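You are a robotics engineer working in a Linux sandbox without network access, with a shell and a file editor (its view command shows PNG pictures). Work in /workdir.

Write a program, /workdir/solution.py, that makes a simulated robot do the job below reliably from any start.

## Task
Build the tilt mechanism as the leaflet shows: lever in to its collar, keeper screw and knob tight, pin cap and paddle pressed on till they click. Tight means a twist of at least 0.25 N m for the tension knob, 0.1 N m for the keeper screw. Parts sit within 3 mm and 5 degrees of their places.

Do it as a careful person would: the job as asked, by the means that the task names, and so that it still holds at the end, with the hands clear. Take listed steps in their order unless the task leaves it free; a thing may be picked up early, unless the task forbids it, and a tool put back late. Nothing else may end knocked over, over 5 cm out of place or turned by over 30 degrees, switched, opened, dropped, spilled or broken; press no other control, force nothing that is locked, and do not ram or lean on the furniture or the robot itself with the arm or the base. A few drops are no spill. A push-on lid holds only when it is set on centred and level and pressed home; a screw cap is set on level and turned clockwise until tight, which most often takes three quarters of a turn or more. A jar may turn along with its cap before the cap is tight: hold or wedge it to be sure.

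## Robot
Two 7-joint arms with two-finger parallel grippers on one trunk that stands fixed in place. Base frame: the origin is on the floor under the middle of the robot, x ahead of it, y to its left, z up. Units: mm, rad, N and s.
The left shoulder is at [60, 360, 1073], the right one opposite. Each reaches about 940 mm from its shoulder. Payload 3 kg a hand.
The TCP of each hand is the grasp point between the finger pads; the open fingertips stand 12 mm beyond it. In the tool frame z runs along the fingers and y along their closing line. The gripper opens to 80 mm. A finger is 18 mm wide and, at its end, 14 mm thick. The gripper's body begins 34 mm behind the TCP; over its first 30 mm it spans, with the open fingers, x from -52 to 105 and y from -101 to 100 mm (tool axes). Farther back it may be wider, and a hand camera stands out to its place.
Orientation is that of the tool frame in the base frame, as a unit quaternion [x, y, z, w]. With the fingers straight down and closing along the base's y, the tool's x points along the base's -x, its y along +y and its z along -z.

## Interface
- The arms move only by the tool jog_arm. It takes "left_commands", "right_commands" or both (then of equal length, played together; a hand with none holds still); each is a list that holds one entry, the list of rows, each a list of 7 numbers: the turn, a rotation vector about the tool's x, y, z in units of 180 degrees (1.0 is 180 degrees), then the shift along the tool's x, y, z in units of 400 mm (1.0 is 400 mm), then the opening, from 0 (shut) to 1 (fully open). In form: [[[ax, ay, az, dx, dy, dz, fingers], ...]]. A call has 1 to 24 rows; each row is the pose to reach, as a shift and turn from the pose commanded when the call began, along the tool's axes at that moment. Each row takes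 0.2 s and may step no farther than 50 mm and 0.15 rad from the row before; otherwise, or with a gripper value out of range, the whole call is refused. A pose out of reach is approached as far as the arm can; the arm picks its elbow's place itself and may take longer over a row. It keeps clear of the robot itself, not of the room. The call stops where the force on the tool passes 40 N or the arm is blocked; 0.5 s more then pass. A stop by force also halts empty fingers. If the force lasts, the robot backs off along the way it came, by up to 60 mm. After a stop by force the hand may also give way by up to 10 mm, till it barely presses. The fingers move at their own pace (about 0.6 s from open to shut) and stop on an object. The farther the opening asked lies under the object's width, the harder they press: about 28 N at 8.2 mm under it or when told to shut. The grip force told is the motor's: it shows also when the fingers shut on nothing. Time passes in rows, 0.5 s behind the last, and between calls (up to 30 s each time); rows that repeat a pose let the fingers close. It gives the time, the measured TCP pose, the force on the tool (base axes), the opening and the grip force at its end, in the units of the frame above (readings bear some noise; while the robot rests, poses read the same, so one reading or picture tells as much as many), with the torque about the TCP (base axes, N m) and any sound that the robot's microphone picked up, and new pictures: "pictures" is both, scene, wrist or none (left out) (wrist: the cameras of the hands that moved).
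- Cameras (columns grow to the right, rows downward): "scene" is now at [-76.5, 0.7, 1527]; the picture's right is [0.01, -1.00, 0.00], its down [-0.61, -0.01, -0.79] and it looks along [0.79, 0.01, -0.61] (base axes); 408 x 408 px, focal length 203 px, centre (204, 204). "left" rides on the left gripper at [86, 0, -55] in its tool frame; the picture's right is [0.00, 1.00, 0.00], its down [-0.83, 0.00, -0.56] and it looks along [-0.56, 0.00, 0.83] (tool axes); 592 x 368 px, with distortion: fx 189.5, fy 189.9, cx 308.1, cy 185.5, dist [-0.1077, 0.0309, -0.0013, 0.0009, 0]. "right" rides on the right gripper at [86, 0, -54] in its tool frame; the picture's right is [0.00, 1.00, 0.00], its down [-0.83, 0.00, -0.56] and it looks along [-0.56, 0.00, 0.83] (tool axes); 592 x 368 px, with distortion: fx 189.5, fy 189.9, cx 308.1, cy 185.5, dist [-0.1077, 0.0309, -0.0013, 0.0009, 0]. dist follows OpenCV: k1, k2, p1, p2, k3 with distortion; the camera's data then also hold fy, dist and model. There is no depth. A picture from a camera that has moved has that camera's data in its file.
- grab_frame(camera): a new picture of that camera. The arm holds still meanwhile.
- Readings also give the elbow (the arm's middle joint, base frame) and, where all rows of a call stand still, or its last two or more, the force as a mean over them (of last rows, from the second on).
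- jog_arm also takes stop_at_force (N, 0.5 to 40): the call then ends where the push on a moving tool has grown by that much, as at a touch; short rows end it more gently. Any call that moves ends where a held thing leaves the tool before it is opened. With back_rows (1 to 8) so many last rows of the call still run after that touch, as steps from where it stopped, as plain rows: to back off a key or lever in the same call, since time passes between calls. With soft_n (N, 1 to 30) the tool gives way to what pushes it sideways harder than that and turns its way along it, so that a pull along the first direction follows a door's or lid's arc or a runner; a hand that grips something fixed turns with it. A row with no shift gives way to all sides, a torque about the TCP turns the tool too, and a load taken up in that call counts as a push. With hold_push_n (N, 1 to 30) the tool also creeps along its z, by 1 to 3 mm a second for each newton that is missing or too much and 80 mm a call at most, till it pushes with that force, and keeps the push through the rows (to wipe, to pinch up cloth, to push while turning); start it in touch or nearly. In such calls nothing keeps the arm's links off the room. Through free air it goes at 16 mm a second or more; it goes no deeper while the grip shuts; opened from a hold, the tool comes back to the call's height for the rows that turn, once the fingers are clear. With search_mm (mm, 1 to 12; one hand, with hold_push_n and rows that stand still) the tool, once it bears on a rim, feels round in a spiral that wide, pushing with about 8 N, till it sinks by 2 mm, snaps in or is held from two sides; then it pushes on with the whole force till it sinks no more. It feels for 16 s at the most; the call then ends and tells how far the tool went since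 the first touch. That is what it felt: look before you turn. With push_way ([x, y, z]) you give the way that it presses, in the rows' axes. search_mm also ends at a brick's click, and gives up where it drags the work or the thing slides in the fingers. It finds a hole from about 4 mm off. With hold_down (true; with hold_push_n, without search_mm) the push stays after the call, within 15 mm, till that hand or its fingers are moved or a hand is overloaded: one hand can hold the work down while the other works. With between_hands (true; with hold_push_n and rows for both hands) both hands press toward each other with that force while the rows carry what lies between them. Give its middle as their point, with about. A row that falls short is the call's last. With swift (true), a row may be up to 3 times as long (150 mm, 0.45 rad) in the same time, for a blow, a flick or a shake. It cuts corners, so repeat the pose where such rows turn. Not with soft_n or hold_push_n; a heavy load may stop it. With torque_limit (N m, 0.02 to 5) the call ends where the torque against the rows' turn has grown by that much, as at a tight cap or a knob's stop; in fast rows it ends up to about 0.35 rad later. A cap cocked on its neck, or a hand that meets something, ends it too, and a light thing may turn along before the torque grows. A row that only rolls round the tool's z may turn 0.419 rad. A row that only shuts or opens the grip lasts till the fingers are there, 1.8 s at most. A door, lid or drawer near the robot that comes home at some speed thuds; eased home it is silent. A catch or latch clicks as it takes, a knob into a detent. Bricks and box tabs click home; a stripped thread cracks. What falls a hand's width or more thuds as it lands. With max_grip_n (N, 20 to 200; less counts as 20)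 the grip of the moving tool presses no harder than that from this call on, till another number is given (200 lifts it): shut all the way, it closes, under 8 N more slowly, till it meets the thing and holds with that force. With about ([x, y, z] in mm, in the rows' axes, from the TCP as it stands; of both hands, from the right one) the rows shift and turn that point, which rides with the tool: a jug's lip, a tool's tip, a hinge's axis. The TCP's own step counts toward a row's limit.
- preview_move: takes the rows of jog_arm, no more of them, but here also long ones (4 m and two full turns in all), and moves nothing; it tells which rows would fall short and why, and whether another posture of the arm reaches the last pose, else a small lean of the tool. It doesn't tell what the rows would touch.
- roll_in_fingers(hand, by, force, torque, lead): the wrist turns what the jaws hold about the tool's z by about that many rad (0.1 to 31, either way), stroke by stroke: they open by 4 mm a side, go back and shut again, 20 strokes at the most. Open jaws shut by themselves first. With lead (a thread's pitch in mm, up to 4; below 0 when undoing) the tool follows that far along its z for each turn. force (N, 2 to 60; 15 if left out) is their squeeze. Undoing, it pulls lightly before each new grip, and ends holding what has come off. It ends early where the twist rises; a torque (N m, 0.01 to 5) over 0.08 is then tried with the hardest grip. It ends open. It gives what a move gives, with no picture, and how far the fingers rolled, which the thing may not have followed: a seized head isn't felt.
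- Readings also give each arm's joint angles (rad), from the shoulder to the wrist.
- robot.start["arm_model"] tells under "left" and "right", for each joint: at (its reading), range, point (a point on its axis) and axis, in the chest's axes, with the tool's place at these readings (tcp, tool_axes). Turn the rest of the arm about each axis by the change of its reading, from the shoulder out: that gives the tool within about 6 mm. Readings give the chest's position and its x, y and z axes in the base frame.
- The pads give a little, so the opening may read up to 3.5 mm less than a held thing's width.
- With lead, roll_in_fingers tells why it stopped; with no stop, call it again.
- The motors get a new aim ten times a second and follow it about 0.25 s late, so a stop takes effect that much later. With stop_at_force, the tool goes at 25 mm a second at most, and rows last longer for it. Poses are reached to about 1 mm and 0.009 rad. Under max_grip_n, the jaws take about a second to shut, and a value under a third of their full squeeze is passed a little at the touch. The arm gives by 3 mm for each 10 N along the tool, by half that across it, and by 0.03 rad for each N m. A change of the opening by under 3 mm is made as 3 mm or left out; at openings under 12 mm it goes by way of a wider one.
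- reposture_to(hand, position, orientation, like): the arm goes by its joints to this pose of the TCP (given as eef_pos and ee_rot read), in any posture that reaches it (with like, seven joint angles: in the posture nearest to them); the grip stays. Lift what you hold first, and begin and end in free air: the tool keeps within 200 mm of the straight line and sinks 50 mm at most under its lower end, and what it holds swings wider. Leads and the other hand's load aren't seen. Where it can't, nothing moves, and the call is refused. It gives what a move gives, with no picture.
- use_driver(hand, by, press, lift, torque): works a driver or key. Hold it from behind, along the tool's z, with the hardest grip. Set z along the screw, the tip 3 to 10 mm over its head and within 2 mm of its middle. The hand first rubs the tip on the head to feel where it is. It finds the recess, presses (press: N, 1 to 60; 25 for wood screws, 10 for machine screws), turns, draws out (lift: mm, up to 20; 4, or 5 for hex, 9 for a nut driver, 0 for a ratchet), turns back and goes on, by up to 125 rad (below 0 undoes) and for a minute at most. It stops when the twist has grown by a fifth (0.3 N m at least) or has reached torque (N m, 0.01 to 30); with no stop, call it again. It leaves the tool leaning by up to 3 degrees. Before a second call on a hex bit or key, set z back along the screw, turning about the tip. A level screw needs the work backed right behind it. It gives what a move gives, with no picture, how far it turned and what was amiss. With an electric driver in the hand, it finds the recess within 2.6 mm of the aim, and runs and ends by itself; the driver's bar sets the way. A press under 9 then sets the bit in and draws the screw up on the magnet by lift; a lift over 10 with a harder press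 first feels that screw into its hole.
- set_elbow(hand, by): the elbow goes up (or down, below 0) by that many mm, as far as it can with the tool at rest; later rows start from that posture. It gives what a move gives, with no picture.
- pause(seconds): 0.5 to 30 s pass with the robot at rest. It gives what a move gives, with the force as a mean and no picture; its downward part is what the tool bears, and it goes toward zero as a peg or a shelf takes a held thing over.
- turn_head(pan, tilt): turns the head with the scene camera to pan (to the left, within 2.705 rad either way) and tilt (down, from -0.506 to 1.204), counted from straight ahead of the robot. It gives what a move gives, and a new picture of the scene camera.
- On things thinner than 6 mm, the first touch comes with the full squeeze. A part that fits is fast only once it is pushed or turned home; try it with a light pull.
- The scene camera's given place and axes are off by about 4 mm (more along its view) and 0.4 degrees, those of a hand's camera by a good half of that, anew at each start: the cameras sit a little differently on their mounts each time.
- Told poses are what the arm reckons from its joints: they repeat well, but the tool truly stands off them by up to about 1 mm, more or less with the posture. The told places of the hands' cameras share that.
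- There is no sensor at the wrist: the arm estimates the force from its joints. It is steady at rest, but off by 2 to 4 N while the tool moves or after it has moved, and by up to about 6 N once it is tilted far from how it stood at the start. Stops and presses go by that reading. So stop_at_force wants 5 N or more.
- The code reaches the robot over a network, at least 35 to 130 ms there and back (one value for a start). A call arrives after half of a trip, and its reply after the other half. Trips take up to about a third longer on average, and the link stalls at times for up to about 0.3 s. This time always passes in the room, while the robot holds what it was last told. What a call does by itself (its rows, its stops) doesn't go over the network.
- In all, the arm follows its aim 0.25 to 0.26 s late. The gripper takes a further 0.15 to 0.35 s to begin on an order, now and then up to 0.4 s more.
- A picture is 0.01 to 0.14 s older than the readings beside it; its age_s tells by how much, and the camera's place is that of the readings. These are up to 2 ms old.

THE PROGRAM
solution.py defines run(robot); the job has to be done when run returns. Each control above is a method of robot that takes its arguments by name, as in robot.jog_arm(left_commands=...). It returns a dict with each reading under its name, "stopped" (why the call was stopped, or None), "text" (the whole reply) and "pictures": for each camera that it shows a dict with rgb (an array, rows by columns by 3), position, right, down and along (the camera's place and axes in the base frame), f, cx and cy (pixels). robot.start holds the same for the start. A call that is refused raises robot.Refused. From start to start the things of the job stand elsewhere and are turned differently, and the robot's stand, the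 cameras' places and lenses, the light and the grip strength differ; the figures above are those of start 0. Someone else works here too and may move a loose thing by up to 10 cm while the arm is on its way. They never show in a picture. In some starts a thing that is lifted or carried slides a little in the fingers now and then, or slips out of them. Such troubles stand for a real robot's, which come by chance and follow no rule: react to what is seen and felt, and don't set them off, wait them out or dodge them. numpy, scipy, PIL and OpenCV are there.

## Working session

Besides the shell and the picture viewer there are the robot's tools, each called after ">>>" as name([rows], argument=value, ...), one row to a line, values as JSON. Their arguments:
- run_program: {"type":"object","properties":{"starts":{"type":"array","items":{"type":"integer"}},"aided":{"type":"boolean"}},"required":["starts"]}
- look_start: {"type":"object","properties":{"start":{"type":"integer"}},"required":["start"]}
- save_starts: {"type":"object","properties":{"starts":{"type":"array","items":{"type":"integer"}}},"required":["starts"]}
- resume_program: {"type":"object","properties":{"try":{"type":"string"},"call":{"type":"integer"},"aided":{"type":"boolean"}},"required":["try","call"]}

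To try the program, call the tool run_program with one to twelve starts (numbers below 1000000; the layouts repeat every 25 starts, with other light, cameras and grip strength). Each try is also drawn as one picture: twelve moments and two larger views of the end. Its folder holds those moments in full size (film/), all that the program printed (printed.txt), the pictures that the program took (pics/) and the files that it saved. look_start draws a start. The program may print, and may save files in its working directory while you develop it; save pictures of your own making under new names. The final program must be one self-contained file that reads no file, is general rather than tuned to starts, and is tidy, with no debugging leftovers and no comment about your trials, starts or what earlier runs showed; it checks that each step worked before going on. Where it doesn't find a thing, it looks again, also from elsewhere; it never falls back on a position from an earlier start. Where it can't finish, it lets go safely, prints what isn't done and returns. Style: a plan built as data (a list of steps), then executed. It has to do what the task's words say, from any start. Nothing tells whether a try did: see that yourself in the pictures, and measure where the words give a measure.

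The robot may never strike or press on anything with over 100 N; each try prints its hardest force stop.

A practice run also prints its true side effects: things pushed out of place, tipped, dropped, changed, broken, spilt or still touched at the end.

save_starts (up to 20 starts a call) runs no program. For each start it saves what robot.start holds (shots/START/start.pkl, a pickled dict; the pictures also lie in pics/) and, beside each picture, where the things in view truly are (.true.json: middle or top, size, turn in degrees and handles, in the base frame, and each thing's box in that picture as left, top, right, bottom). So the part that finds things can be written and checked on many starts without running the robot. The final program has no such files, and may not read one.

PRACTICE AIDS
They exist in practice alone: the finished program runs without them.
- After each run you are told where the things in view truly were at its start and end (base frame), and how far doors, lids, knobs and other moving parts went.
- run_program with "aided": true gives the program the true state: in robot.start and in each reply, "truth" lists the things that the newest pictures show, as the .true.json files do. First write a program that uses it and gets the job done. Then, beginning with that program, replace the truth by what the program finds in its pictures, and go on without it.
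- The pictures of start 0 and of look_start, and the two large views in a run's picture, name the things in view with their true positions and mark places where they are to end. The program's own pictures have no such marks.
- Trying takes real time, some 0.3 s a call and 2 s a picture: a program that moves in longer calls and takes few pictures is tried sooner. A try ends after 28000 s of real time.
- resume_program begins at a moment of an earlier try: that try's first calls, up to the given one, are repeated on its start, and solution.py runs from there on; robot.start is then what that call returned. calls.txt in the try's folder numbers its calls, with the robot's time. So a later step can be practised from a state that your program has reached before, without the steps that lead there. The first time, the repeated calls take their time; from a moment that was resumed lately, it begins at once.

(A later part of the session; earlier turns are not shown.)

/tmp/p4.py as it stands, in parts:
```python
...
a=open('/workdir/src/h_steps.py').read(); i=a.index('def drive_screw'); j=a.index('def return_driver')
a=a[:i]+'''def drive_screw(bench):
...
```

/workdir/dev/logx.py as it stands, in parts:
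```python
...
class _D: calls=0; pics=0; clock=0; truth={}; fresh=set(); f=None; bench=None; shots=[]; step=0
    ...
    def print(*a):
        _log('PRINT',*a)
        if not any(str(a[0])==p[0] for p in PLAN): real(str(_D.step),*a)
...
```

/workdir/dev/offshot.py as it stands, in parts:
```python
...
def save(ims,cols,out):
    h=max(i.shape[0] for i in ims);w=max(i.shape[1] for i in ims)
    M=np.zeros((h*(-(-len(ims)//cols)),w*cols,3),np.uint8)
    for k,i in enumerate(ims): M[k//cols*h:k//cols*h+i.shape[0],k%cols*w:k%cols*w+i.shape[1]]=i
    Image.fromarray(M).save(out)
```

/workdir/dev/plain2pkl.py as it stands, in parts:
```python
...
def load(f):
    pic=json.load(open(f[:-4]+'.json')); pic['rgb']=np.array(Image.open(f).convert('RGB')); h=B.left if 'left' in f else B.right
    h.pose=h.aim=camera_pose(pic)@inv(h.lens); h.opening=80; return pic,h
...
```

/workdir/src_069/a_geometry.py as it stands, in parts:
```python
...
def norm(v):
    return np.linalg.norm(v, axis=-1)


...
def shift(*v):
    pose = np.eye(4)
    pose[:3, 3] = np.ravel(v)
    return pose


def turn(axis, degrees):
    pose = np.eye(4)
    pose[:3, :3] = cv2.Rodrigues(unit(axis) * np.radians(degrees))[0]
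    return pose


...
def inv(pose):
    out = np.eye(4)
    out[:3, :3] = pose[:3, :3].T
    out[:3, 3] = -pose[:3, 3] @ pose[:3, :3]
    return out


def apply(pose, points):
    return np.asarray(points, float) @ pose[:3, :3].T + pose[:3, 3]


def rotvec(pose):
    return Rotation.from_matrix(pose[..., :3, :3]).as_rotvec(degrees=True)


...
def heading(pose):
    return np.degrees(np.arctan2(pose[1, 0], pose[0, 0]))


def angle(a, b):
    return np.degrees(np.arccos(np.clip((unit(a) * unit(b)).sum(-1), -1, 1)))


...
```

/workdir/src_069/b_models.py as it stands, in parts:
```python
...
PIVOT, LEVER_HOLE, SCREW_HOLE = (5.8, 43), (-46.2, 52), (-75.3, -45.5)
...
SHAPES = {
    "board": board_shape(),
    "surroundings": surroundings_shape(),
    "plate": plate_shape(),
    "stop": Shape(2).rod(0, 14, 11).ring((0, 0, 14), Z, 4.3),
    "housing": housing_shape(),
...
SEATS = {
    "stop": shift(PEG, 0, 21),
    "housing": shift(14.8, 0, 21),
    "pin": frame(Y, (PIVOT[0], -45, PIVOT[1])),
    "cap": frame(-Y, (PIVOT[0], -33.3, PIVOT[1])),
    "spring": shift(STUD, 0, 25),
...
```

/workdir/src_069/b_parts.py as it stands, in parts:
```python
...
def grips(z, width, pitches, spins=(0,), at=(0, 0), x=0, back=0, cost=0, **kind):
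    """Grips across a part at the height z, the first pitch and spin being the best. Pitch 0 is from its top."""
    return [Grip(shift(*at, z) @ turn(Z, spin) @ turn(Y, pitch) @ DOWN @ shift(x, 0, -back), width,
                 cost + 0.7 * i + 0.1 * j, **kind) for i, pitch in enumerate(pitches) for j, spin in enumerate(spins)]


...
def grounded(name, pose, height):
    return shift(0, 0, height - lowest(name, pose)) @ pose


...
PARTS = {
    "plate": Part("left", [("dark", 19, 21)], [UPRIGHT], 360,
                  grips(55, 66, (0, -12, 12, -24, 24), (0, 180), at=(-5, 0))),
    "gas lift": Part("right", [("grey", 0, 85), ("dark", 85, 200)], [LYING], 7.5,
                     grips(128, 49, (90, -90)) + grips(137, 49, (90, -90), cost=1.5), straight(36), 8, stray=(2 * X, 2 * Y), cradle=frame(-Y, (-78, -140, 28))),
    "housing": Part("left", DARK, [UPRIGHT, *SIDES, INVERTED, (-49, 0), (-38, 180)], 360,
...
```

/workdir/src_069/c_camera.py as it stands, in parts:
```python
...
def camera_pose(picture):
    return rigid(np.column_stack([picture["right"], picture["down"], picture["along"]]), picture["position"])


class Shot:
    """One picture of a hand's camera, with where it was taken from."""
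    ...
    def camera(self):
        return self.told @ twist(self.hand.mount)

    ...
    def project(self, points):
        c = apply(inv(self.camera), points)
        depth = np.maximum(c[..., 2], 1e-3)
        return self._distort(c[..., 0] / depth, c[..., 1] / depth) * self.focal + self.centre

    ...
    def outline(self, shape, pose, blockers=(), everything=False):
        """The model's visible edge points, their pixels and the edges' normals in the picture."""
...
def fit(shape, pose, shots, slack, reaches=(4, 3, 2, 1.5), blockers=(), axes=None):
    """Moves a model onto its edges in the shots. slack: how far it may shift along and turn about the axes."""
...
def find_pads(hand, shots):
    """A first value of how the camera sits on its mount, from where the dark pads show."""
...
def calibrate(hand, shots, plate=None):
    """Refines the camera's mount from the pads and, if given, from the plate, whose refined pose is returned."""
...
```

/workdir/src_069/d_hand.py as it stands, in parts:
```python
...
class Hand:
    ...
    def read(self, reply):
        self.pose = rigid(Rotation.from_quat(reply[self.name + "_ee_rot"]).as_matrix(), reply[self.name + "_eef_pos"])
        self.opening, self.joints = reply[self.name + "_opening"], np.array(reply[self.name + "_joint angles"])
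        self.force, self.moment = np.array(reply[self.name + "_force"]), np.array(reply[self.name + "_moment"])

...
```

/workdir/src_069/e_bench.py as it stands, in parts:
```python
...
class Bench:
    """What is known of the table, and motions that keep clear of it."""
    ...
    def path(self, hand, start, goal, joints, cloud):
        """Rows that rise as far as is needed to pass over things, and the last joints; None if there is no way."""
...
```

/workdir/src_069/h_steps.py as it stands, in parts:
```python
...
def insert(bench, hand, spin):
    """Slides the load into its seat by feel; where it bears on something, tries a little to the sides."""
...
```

View /workdir/tmp/a.png

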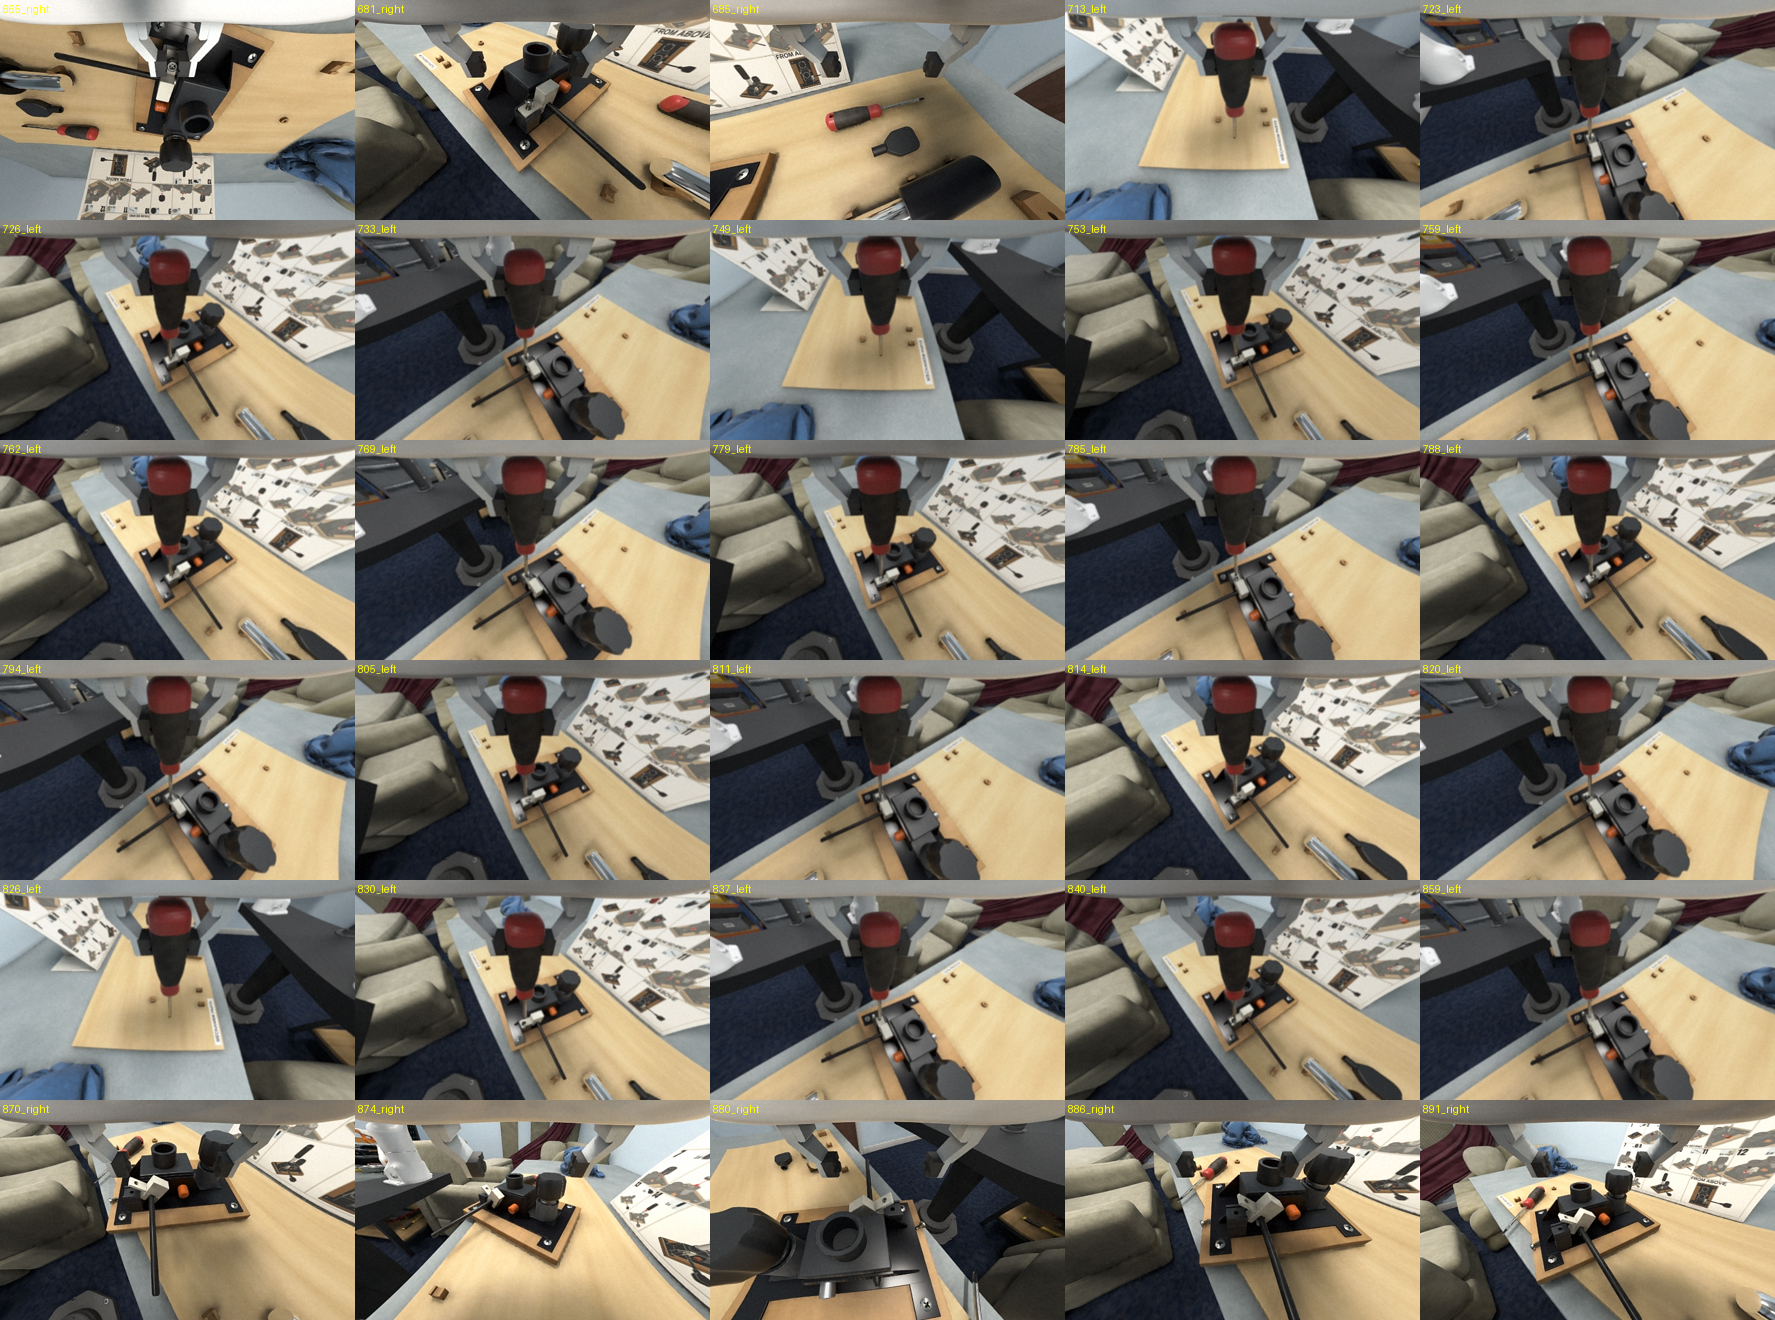

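View /workdir/tmp/b.png

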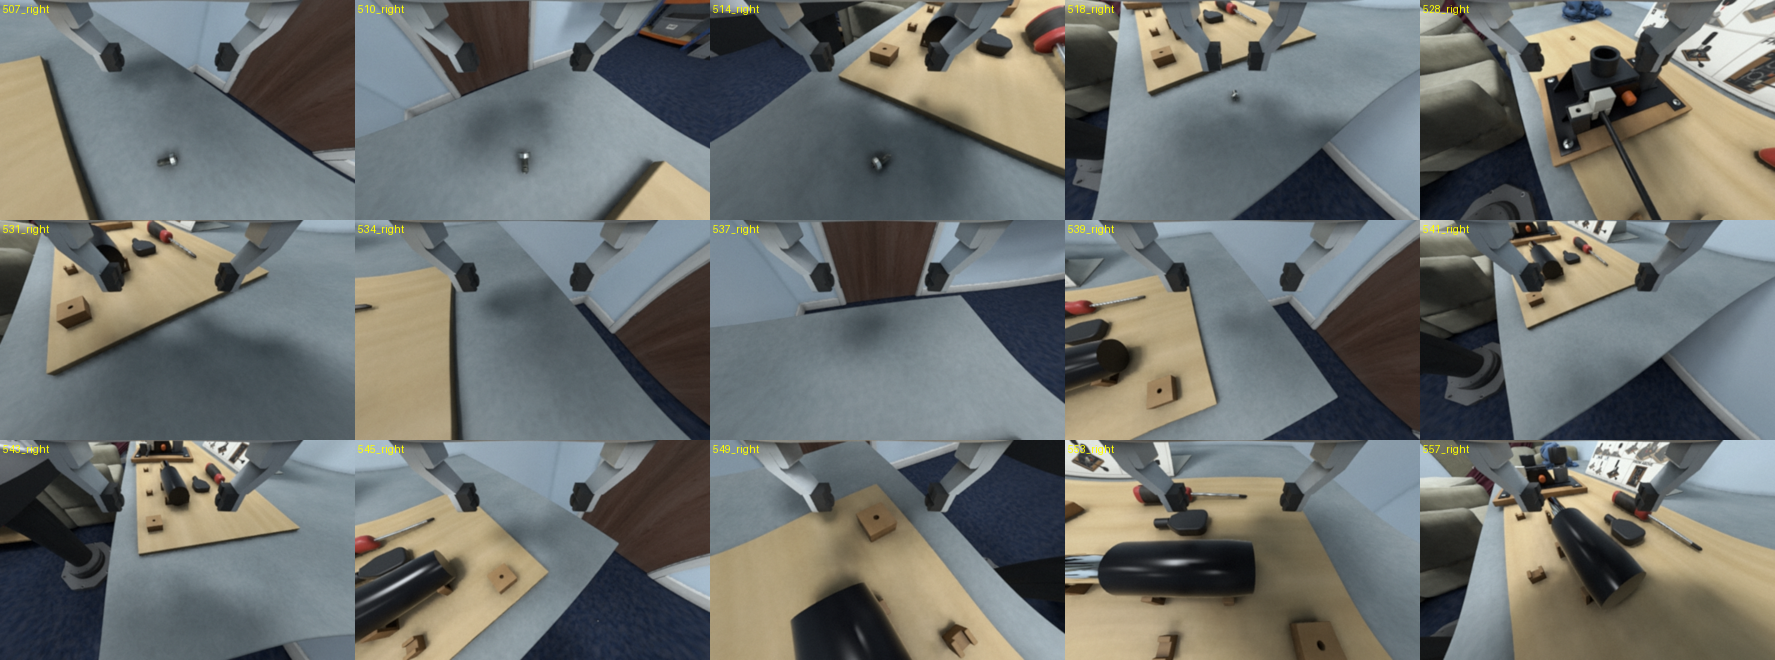

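```bash
cd /workdir; export OMP_NUM_THREADS=1; cat runs/070_start177/pics/438_right.json | tr -d ' \n' | cut -c1-600; echo; sed -n '/    def call(self/,/    def rows(/p' src/d_hand.py
cat > dev/off.py <<'E'
"""Offline look at a plain run's pictures."""
import sys,json,glob,os,types,numpy as np,cv2
sys.path.insert(0,'/workdir')
S=types.ModuleType('S'); sys.modules['S']=S
exec(compile(''.join(open(f).read() for f in sorted(glob.glob('/workdir/src/*.py'))),'S','exec'),S.__dict__)
globals().update({k:v for k,v in S.__dict__.items() if not k.startswith('__')})
from PIL import Image
import pickle
class Run:
    def __init__(s,name):
        s.dir='/workdir/runs/%s/pics/'%name
        s.files=sorted(glob.glob(s.dir+'*.png'),key=lambda f:int(os.path.basename(f).split('_')[0]))
        s.by={int(os.path.basename(f).split('_')[0]):f for f in s.files if 'scene' not in f}
        start=pickle.load(open('/workdir/shots/%s/start.pkl'%name.split('start')[1],'rb'))
        s.B=Bench(types.SimpleNamespace(start=start))
        for h in s.B.hands:
            own=[s.shot(n) for n in [n for n,f in s.by.items() if h.name in f and n>0][:5]]
            find_pads(h,own[:3]); calibrate(h,own)
    def shot(s,n,opening=80):
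        f=s.by[n]; pic=json.load(open(f[:-3]+'json')); pic['rgb']=np.array(Image.open(f).convert('RGB'))
        h=s.B.left if 'left' in f else s.B.right
        h.pose=camera_pose(pic)@inv(h.lens); h.opening=h.asked=opening
        sh=Shot(pic,h); sh.no=n; return sh
def draw(sh,items,crop,scale=4):
    im=cv2.resize(np.uint8(np.clip(255*(sh.rgb/255)**.6,0,255)),None,fx=scale,fy=scale,interpolation=cv2.INTER_CUBIC)
    for (name,pose),c in zip(items,[(0,255,0),(255,0,0),(0,255,255),(255,255,0),(255,0,255)]):
        for u,v in sh.outline(SHAPES[name],pose)[1]: cv2.circle(im,(int((u+.5)*scale),int((v+.5)*scale)),1,c,-1)
    (u,v),r=sh.project(np.array(crop[0],float)).round().astype(int),crop[1]
    im=np.pad(im,((r*scale,r*scale),(r*scale,r*scale),(0,0)))
    return im[v*scale:(v+2*r)*scale,u*scale:(u+2*r)*scale][::-1,::-1]
def sheet(ims,cols,out='/workdir/tmp/a.png'):
    ims=list(ims)+[0*ims[0]]*(-len(ims)%cols)
    Image.fromarray(np.vstack([np.hstack(ims[i:i+cols]) for i in range(0,len(ims),cols)])).save(out)
R=lambda v,n=1:np.round(v,n).tolist()
E
ls shots | tr '\n' ' '
```

```text
{"position":[598.4,-79.8,853.7],"right":[-0.8543,0.1331,-0.5025],"down":[-0.153,0.8594,0.4879],"along":[0.4968,0.4936,-0.7138],"f":189.5,"cx":308.1,"cy":185.5,"fy":189.9,"dist":[-0.1077,0.0309,-0.0013,0.0009,0],"model":"radial","age_s":0.024}

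    def call(self, control, **arguments):
        try:
            reply = getattr(self.robot, control)(**arguments)
        except self.robot.Refused as refusal:
            raise Trouble(f"the robot refused a call: {refusal}") from refusal
        self.read(reply)
        self.other.read(reply)
        self.lost |= "left the tool" in (reply["stopped"] or "")
        self.sounds += [line for line in reply["text"].splitlines() if line.startswith("heard")]
        return reply

    def work(self, control, **arguments):
        """Calls one of the controls that move the hand by themselves."""
        reply = self.call(control, hand=self.name, **arguments)
        self.aim, self.doubt = self.pose, np.ones(2)
        return reply

    @property
    def drift(self):
        """How far the upper arm has wandered round its own axis."""
        return abs(self.joints[2])

    def reposture(self, goal):
        self.work("reposture_to", position=goal[:3, 3].tolist(), like=self.arm.strain([goal])[1][0].tolist(),
                  orientation=Rotation.from_matrix(goal[:3, :3]).as_quat().tolist())

    def shape(self, opening=None):
        key = int(round(self.opening if opening is None else opening))
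        if key not in self.shapes:
            self.shapes[key] = gripper_shape(key)
            self.shapes[key].front = copy.copy(self.shapes[key])
            self.shapes[key].front.solids = self.shapes[key].solids[:5]
        return self.shapes[key]

    def look(self):
        picture = self.robot.grab_frame(camera=self.name)["pictures"][self.name]
        self.pose = camera_pose(picture) @ inv(self.lens)
        return Shot(picture, self)

    def rows(self, poses, openings=None, partner=None, **options):
0 1 10 11 12 13 14 15 151 16 17 18 19 2 20 21 22 23 24 3 4 5 6 7 8 9 
```

>>> save_starts(starts=[174,177,181,175,167,169,172,165,171,178])

```text
shots/174: start.pkl, pics/000_scene.true.json, pics/000_right.true.json, pics/000_left.true.json
shots/177: start.pkl, pics/000_scene.true.json, pics/000_right.true.json, pics/000_left.true.json
shots/181: start.pkl, pics/000_scene.true.json, pics/000_right.true.json, pics/000_left.true.json
shots/175: start.pkl, pics/000_scene.true.json, pics/000_right.true.json, pics/000_left.true.json
shots/167: start.pkl, pics/000_scene.true.json, pics/000_right.true.json, pics/000_left.true.json
shots/169: start.pkl, pics/000_scene.true.json, pics/000_right.true.json, pics/000_left.true.json
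shots/172: start.pkl, pics/000_scene.true.json, pics/000_right.true.json, pics/000_left.true.json
shots/165: start.pkl, pics/000_scene.true.json, pics/000_right.true.json, pics/000_left.true.json
shots/171: start.pkl, pics/000_scene.true.json, pics/000_right.true.json, pics/000_left.true.json
shots/178: start.pkl, pics/000_scene.true.json, pics/000_right.true.json, pics/000_left.true.json
```

```bash
cd /workdir; export OMP_NUM_THREADS=1; cat > tmp/l177.py <<'E'
exec(open('/workdir/dev/off.py').read())
ims=[]
for run,nos,plate,sees in (('070_start177',(438,492),(712,153,-99),(423,467,469,471,473)),):
    r=Run(run); B=r.B; P=shift(plate[0],plate[1],749)@turn(Z,plate[2]+90)
    print('mount',R(B.right.mount,2))
    sh=[r.shot(n) for n in sees]; P=grounded('plate',calibrate(B.right,sh,fit(SHAPES['plate'],P,sh,(3,3,1,0,0,2),axes=P).pose),749); print('mount',R(B.right.mount,2),R(P[:3,3]),R(heading(P)))
    for n in nos:
        s=r.shot(n,6); T=inv(P)@s.tool
        g=PARTS['lever'].grips[0].pose
        best=min((s.tool@inv(g.pose) for g in PARTS['lever'].grips[:4]),key=lambda L:angle(L[:3,2],-P[:3,1]))
        print(n,'tool',R(T[:3,3]),'z',R(T[:3,2],2),'nominal tip',R((inv(P)@best)[:3,3]),'hole',LEVER_HOLE)
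        fs=[]
        for pitch in (-15,-10,-5,0,5,10,15):
            L=s.tool@turn(Y,pitch)@inv(s.tool)@best
            f=fit(SHAPES['lever'],L,[s],(2,.3,2,.3,3,.3),axes=s.tool); fs.append(f)
            print('  ',pitch,'sup %.2f'%f.support,f.count,'tip',R((inv(P)@f.pose)[:3,3]),'tail',R(apply(inv(P)@f.pose,(0,0,220))))
        ims.append(draw(s,[('lever',best),('plate',P)],(best[:3,3]-40*P[:3,1],70),5))
    ims.append(draw(r.shot(480),[('plate',P),('housing',P@SEATS['housing'])],(apply(P,(-46,-33,52)),70),5))
    ims.append(draw(r.shot(484,20),[('plate',P),('housing',P@SEATS['housing'])],(apply(P,(-46,-33,52)),70),5))
sheet(ims,2)
E
python3 tmp/l177.py
```

```text
mount [-1.37, -0.62, -0.7, -0.02, -0.08, 0.01]
mount [-2.06, -0.45, -0.87, 0.1, 0.24, -0.06] [712.2, 153.4, 749.0] -9.0
438 tool [-48.2, -162.5, 58.5] z [0.5, 0.0, -0.86] nominal tip [-45.4, -44.5, 53.1] hole (-46.2, 52)
   -15 sup 0.24 91 tip [-58.8, -46.2, 75.1] tail [-33.0, -260.9, 34.9]
   -10 sup 0.57 93 tip [-48.2, -44.6, 58.5] tail [-44.3, -264.5, 52.2]
   -5 sup 0.64 91 tip [-47.6, -44.1, 57.1] tail [-45.2, -264.1, 54.1]
   0 sup 0.66 91 tip [-46.3, -44.0, 54.5] tail [-45.8, -264.0, 55.3]
   5 sup 0.62 91 tip [-44.7, -44.1, 51.6] tail [-46.2, -264.1, 56.1]
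   10 sup 0.52 97 tip [-41.0, -45.1, 45.6] tail [-47.4, -264.6, 58.0]
   15 sup 0.28 96 tip [-32.0, -48.4, 31.6] tail [-55.1, -263.8, 69.9]
492 tool [-49.2, -162.9, 58.2] z [0.5, -0.0, -0.87] nominal tip [-45.7, -44.9, 52.1] hole (-46.2, 52)
   -15 sup 0.25 94 tip [-57.2, -46.3, 73.3] tail [-37.2, -262.1, 35.8]
   -10 sup 0.61 91 tip [-48.3, -45.2, 57.1] tail [-44.8, -265.1, 50.9]
   -5 sup 0.68 91 tip [-47.6, -44.7, 55.1] tail [-46.0, -264.7, 53.4]
   0 sup 0.67 94 tip [-46.2, -44.7, 52.7] tail [-46.5, -264.7, 54.4]
   5 sup 0.65 93 tip [-44.6, -44.8, 49.9] tail [-46.9, -264.8, 55.2]
   10 sup 0.55 96 tip [-41.6, -45.8, 44.8] tail [-47.9, -265.3, 56.7]
   15 sup 0.28 94 tip [-31.4, -49.9, 28.8] tail [-58.3, -263.8, 72.8]
```

View /workdir/tmp/a.png

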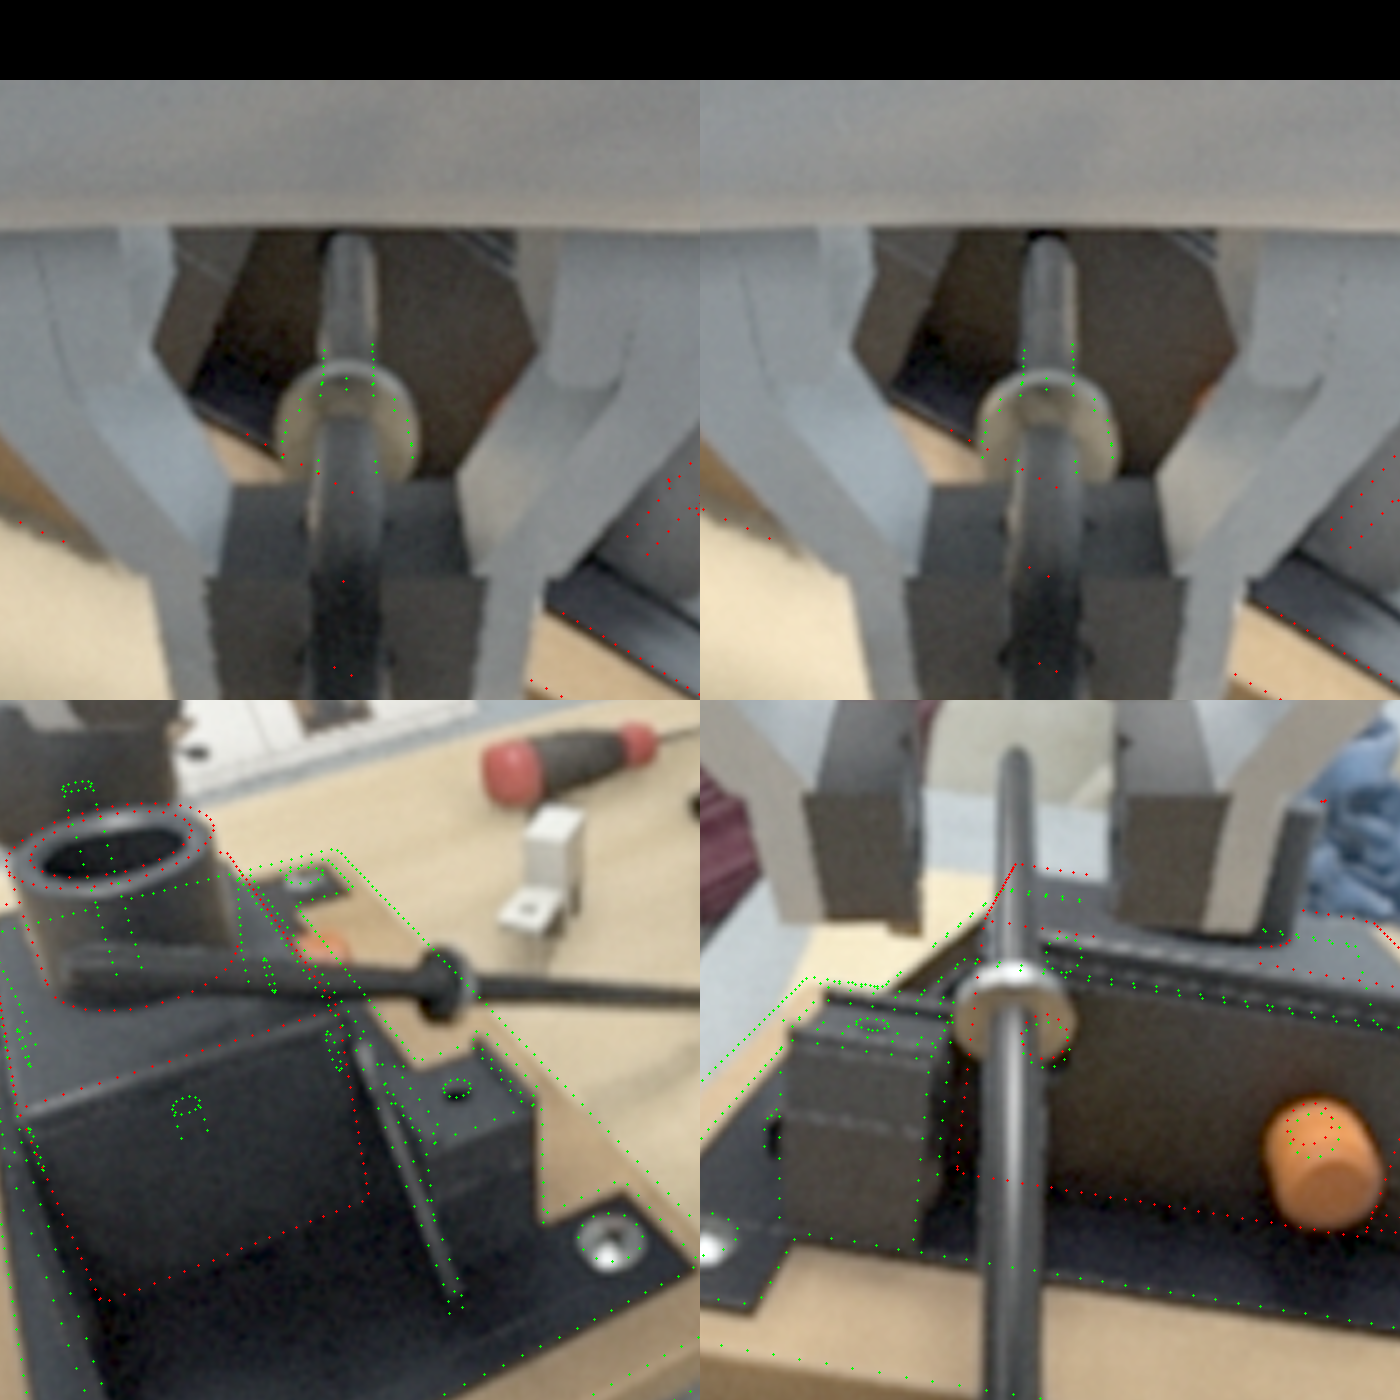

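```bash
cd /workdir; export OMP_NUM_THREADS=1; cat > tmp/h177.py <<'E'
exec(open('/workdir/dev/off.py').read())
for run,plate in (('070_start177',(712,153,-99)),('070_start175',(705,50,-101)),('070_start178',(707,53,-101)),('069_start167',(707,42,-101)),('069_start172',(706,100,-100))):
    r=Run(run); B=r.B; P=shift(plate[0],plate[1],749)@turn(Z,plate[2]+90)
    nos=[n for n,f in r.by.items() if 'right' in f]
    first=next(b for a,b in zip(nos,nos[1:]) if b-a>40 and b>300)
    sh=[r.shot(n) for n in nos if n>=first][:(16 if '177' in run else 24)]
    sh=[s for s in sh if norm(s.camera[:3,3]-P[:3,3])<330 and fit(SHAPES['plate'],P,[s],(3,3,1,0,0,2),axes=P).support>.3]
    P=grounded('plate',calibrate(B.right,sh,fit(SHAPES['plate'],P,sh,(3,3,1,0,0,2),axes=P).pose),749)
    H=P@SEATS['housing']; f=fit(SHAPES['housing'],H,sh,(2,2,2,3,3,2),(3,2,1.5,1.5),[(SHAPES['plate'],P),(SHAPES['knob'],P@SEATS['knob'])],axes=P@shift(5.8,0,43))
    D=inv(P)@f.pose
    print(run,[s.no for s in sh],'sup %.2f'%f.support,'rot',R(rotvec(D)),'lever hole R',R(apply(D,(-61.5,-28.8,31))),'L',R(apply(D,(-61.5,28.8,31))),'pivot',R(apply(D,(-9.4,0,22.3))))
E
python3 tmp/h177.py; P=runs/070_start177/pics; ls $P/*.png | xargs -n1 basename | sed 's/.png//; s/_right/r/; s/_left/l/' | sort -n | awk '{n=$1+0} n>50 && n<340' | tr '\n' ' '
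```

```text
070_start177 [423, 425, 467, 469, 471, 473, 475, 477, 480, 484, 521, 524] sup 0.35 rot [-0.3, 0.3, 0.4] lever hole R [-46.6, -29.3, 50.8] L [-47.0, 28.3, 50.5] pivot [5.3, -0.2, 41.7]
070_start175 [355, 357, 378, 396, 406, 455, 463, 465, 467] sup 0.38 rot [-0.3, -0.0, 0.3] lever hole R [-46.9, -29.0, 52.7] L [-47.1, 28.6, 52.4] pivot [5.1, -0.0, 43.9]
070_start178 [462, 464, 487, 512, 546, 548, 677] sup 0.31 rot [-0.7, 0.3, 0.3] lever hole R [-46.8, -30.0, 53.2] L [-47.1, 27.6, 52.5] pivot [5.1, -1.0, 43.9]
069_start167 [354, 356, 383, 399, 407, 410, 416] sup 0.40 rot [-0.2, 0.1, 0.4] lever hole R [-46.5, -29.1, 51.5] L [-46.9, 28.5, 51.4] pivot [5.4, 0.0, 42.7]
069_start172 [379, 382, 402, 419, 427, 472, 511] sup 0.32 rot [-0.2, -0.0, -0.1] lever hole R [-46.7, -28.0, 52.0] L [-46.6, 29.6, 51.8] pivot [5.5, 0.7, 43.2]
```

```bash
cd /workdir; export OMP_NUM_THREADS=1; cat > tmp/l181.py <<'E'
exec(open('/workdir/dev/off.py').read())
r=Run('070_start181'); B=r.B; P=shift(705,104,749)@turn(Z,-10)
sh=[r.shot(n) for n in (523,582,643,681,683)]; P=grounded('plate',calibrate(B.right,sh,fit(SHAPES['plate'],P,sh,(5,5,1,0,0,3),(8,6,4,3,2),axes=P).pose),749); print(R(B.right.mount,2),R(P[:3,3]),R(heading(P)))
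ims=[]
c=apply(P,(*SCREW_HOLE,62))
for n,o in ((523,80),(543,8),(582,80),(604,8),(643,80),(665,8),(681,80),(683,80)):
    s=r.shot(n,o); ims.append(draw(s,[],(c,40),4))
    if o==80:
        f=fit(SHAPES['keeper'],P@SEATS['keeper'],[s],(2,2,2,2,2,2),(5,4,3,2,1.5)); print(n,'keeper sup %.2f'%f.support,'hole',R(apply(inv(P)@f.pose,(15.9,0,20.5))),'rot',R(rotvec(inv(P@SEATS['keeper'])@f.pose)))
for n in (717,723,726,733,753,759,762,769,779,785,788,794,805,811,814,820,830,837,840,859):
    s=r.shot(n,29); f=fit(SHAPES['plate'],P,[s],(1.5,1.5,1,0,0,.7),axes=P)
    T=inv(P)@s.tool
    print(n,'tool',R(T[:3,3]),'z',R(T[:3,2],3),'plate sup %.2f %d'%(f.support,f.count),R((inv(P)@f.pose)[:3,3]))
    ims.append(draw(s,[],(c,20),8))
sheet(ims,7)
E
python3 tmp/l181.py
```

```text
[1.56, 0.38, -3.37, -0.07, -0.0, 0.16] [706.3, 107.5, 749.0] -10.0
523 keeper sup 0.00 hole [-75.3, -45.5, 58.2] rot [-0.0, 0.0, -0.0]
582 keeper sup 0.64 hole [-74.0, -44.3, 60.3] rot [-2.3, -1.8, -1.7]
643 keeper sup 0.66 hole [-73.9, -44.3, 60.0] rot [-2.3, -1.9, -1.1]
681 keeper sup 0.59 hole [-74.3, -44.5, 59.7] rot [-2.0, -1.8, -0.2]
683 keeper sup 0.66 hole [-74.9, -44.9, 60.6] rot [-2.3, -2.0, -0.1]
717 tool [-76.2, -46.0, 266.9] z [0.008, 0.016, -1.0] plate sup 0.36 908 [-0.4, -1.0, -1.4]
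723 tool [-76.2, -49.3, 237.8] z [-0.011, 0.007, -1.0] plate sup 0.44 698 [-0.6, -0.8, -1.4]
726 tool [-76.7, -47.8, 247.7] z [0.009, 0.016, -1.0] plate sup 0.34 906 [-0.2, -1.1, -1.3]
733 tool [-75.8, -49.0, 241.7] z [-0.01, -0.005, -1.0] plate sup 0.39 795 [-0.5, -0.7, -1.5]
753 tool [-75.5, -47.5, 263.9] z [-0.014, -0.002, -1.0] plate sup 0.34 907 [-0.3, -1.0, -1.1]
759 tool [-75.6, -48.6, 233.8] z [-0.0, -0.014, -1.0] plate sup 0.42 723 [-0.5, -0.9, -1.2]
762 tool [-76.7, -47.5, 243.4] z [-0.014, -0.002, -1.0] plate sup 0.36 898 [-0.1, -1.0, -1.5]
769 tool [-76.1, -49.0, 233.5] z [-0.006, -0.016, -1.0] plate sup 0.38 803 [-0.5, -0.7, -1.4]
779 tool [-73.0, -47.9, 263.1] z [-0.016, 0.0, -1.0] plate sup 0.34 907 [-0.1, -0.8, -1.1]
785 tool [-75.4, -47.1, 233.0] z [-0.001, -0.008, -1.0] plate sup 0.42 722 [-0.2, -0.9, -1.3]
788 tool [-76.0, -48.1, 243.5] z [-0.016, 0.001, -1.0] plate sup 0.36 890 [0.3, -1.1, -1.5]
794 tool [-75.0, -47.6, 233.2] z [-0.009, -0.005, -1.0] plate sup 0.38 804 [-0.2, -0.8, -1.3]
805 tool [-74.9, -46.6, 262.5] z [-0.014, -0.004, -1.0] plate sup 0.34 907 [0.2, -1.1, -1.1]
811 tool [-75.2, -47.7, 232.6] z [-0.002, -0.001, -1.0] plate sup 0.41 725 [0.1, -1.2, -1.3]
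814 tool [-75.3, -47.0, 243.6] z [-0.01, 0.001, -1.0] plate sup 0.36 892 [0.2, -1.1, -1.4]
820 tool [-74.9, -46.8, 233.7] z [0.009, 0.006, -1.0] plate sup 0.41 800 [-0.1, -0.9, -1.3]
830 tool [-75.0, -46.7, 264.5] z [0.007, 0.008, -1.0] plate sup 0.36 907 [0.1, -1.1, -1.3]
837 tool [-75.2, -48.7, 240.5] z [-0.007, 0.012, -1.0] plate sup 0.42 726 [0.1, -1.0, -1.3]
840 tool [-75.3, -49.3, 250.2] z [0.003, 0.011, -1.0] plate sup 0.34 901 [0.2, -1.2, -1.3]
859 tool [-75.3, -48.4, 230.9] z [-0.005, 0.007, -1.0] plate sup 0.40 782 [0.0, -1.2, -1.3]Traceback (most recent call last):
  File "/workdir/tmp/l181.py", line 15, in <module>
    sheet(ims,7)
    ~~~~~^^^^^^^
  File "<string>", line 33, in sheet
    return _nx.concatenate(arrs, 1, dtype=dtype, casting=casting)
           ~~~~~~~~~~~~~~~^^^^^^^^^^^^^^^^^^^^^^^^^^^^^^^^^^^^^^^
ValueError: all the input array dimensions except for the concatenation axis must match exactly, but along dimension 0, the array at index 0 has size 0 and the array at index 1 has size 320
```

View /workdir/tmp/a.png

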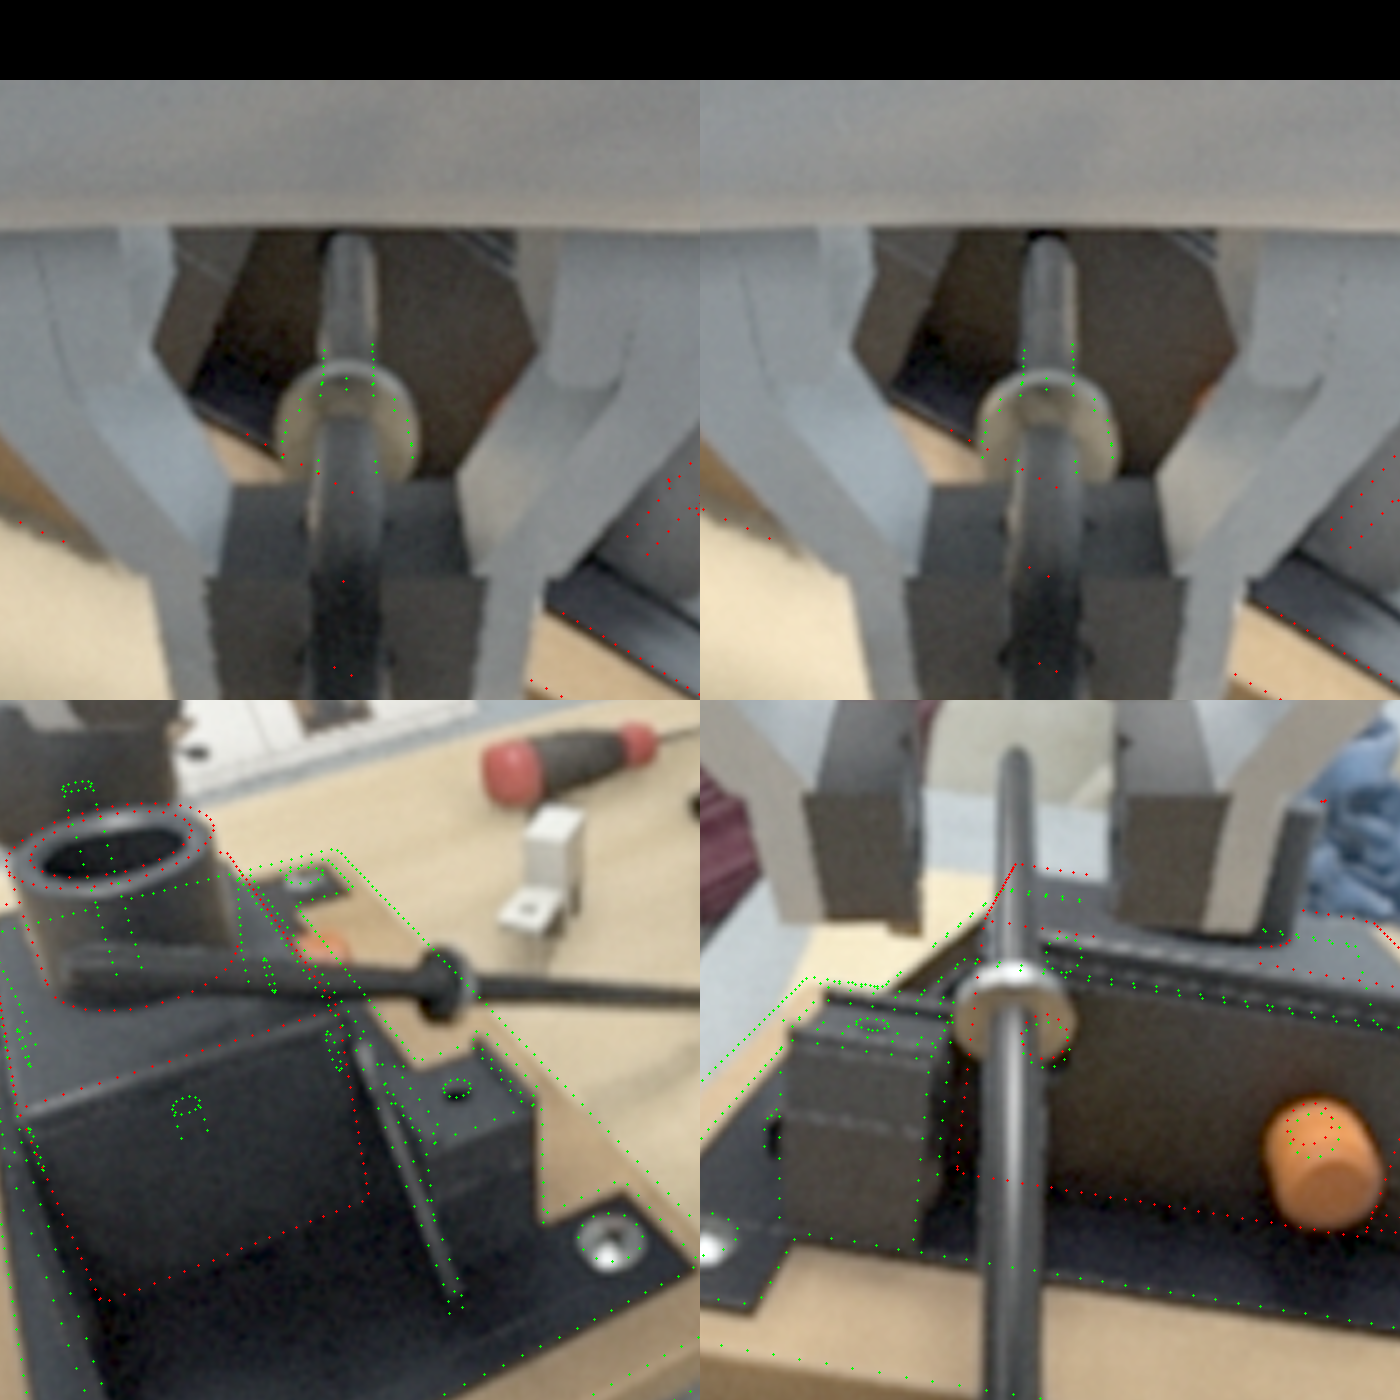

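```bash
cd /workdir; export OMP_NUM_THREADS=1; sed -i 's/(523,582,643,681,683)/(582,643,681,683)/; s/(523,80),(543,8),(582,80)/(543,8),(582,80)/; s/draw(s,\[\],(c,40),4)/draw(s,[],(c,32),4)/; s/draw(s,\[\],(c,20),8)/draw(s,[],(c,16),8)/' tmp/l181.py; python3 tmp/l181.py | head -1
```

```text
[1.57, 0.37, -3.38, -0.08, -0.01, 0.17] [706.3, 107.5, 749.0] -10.0
```

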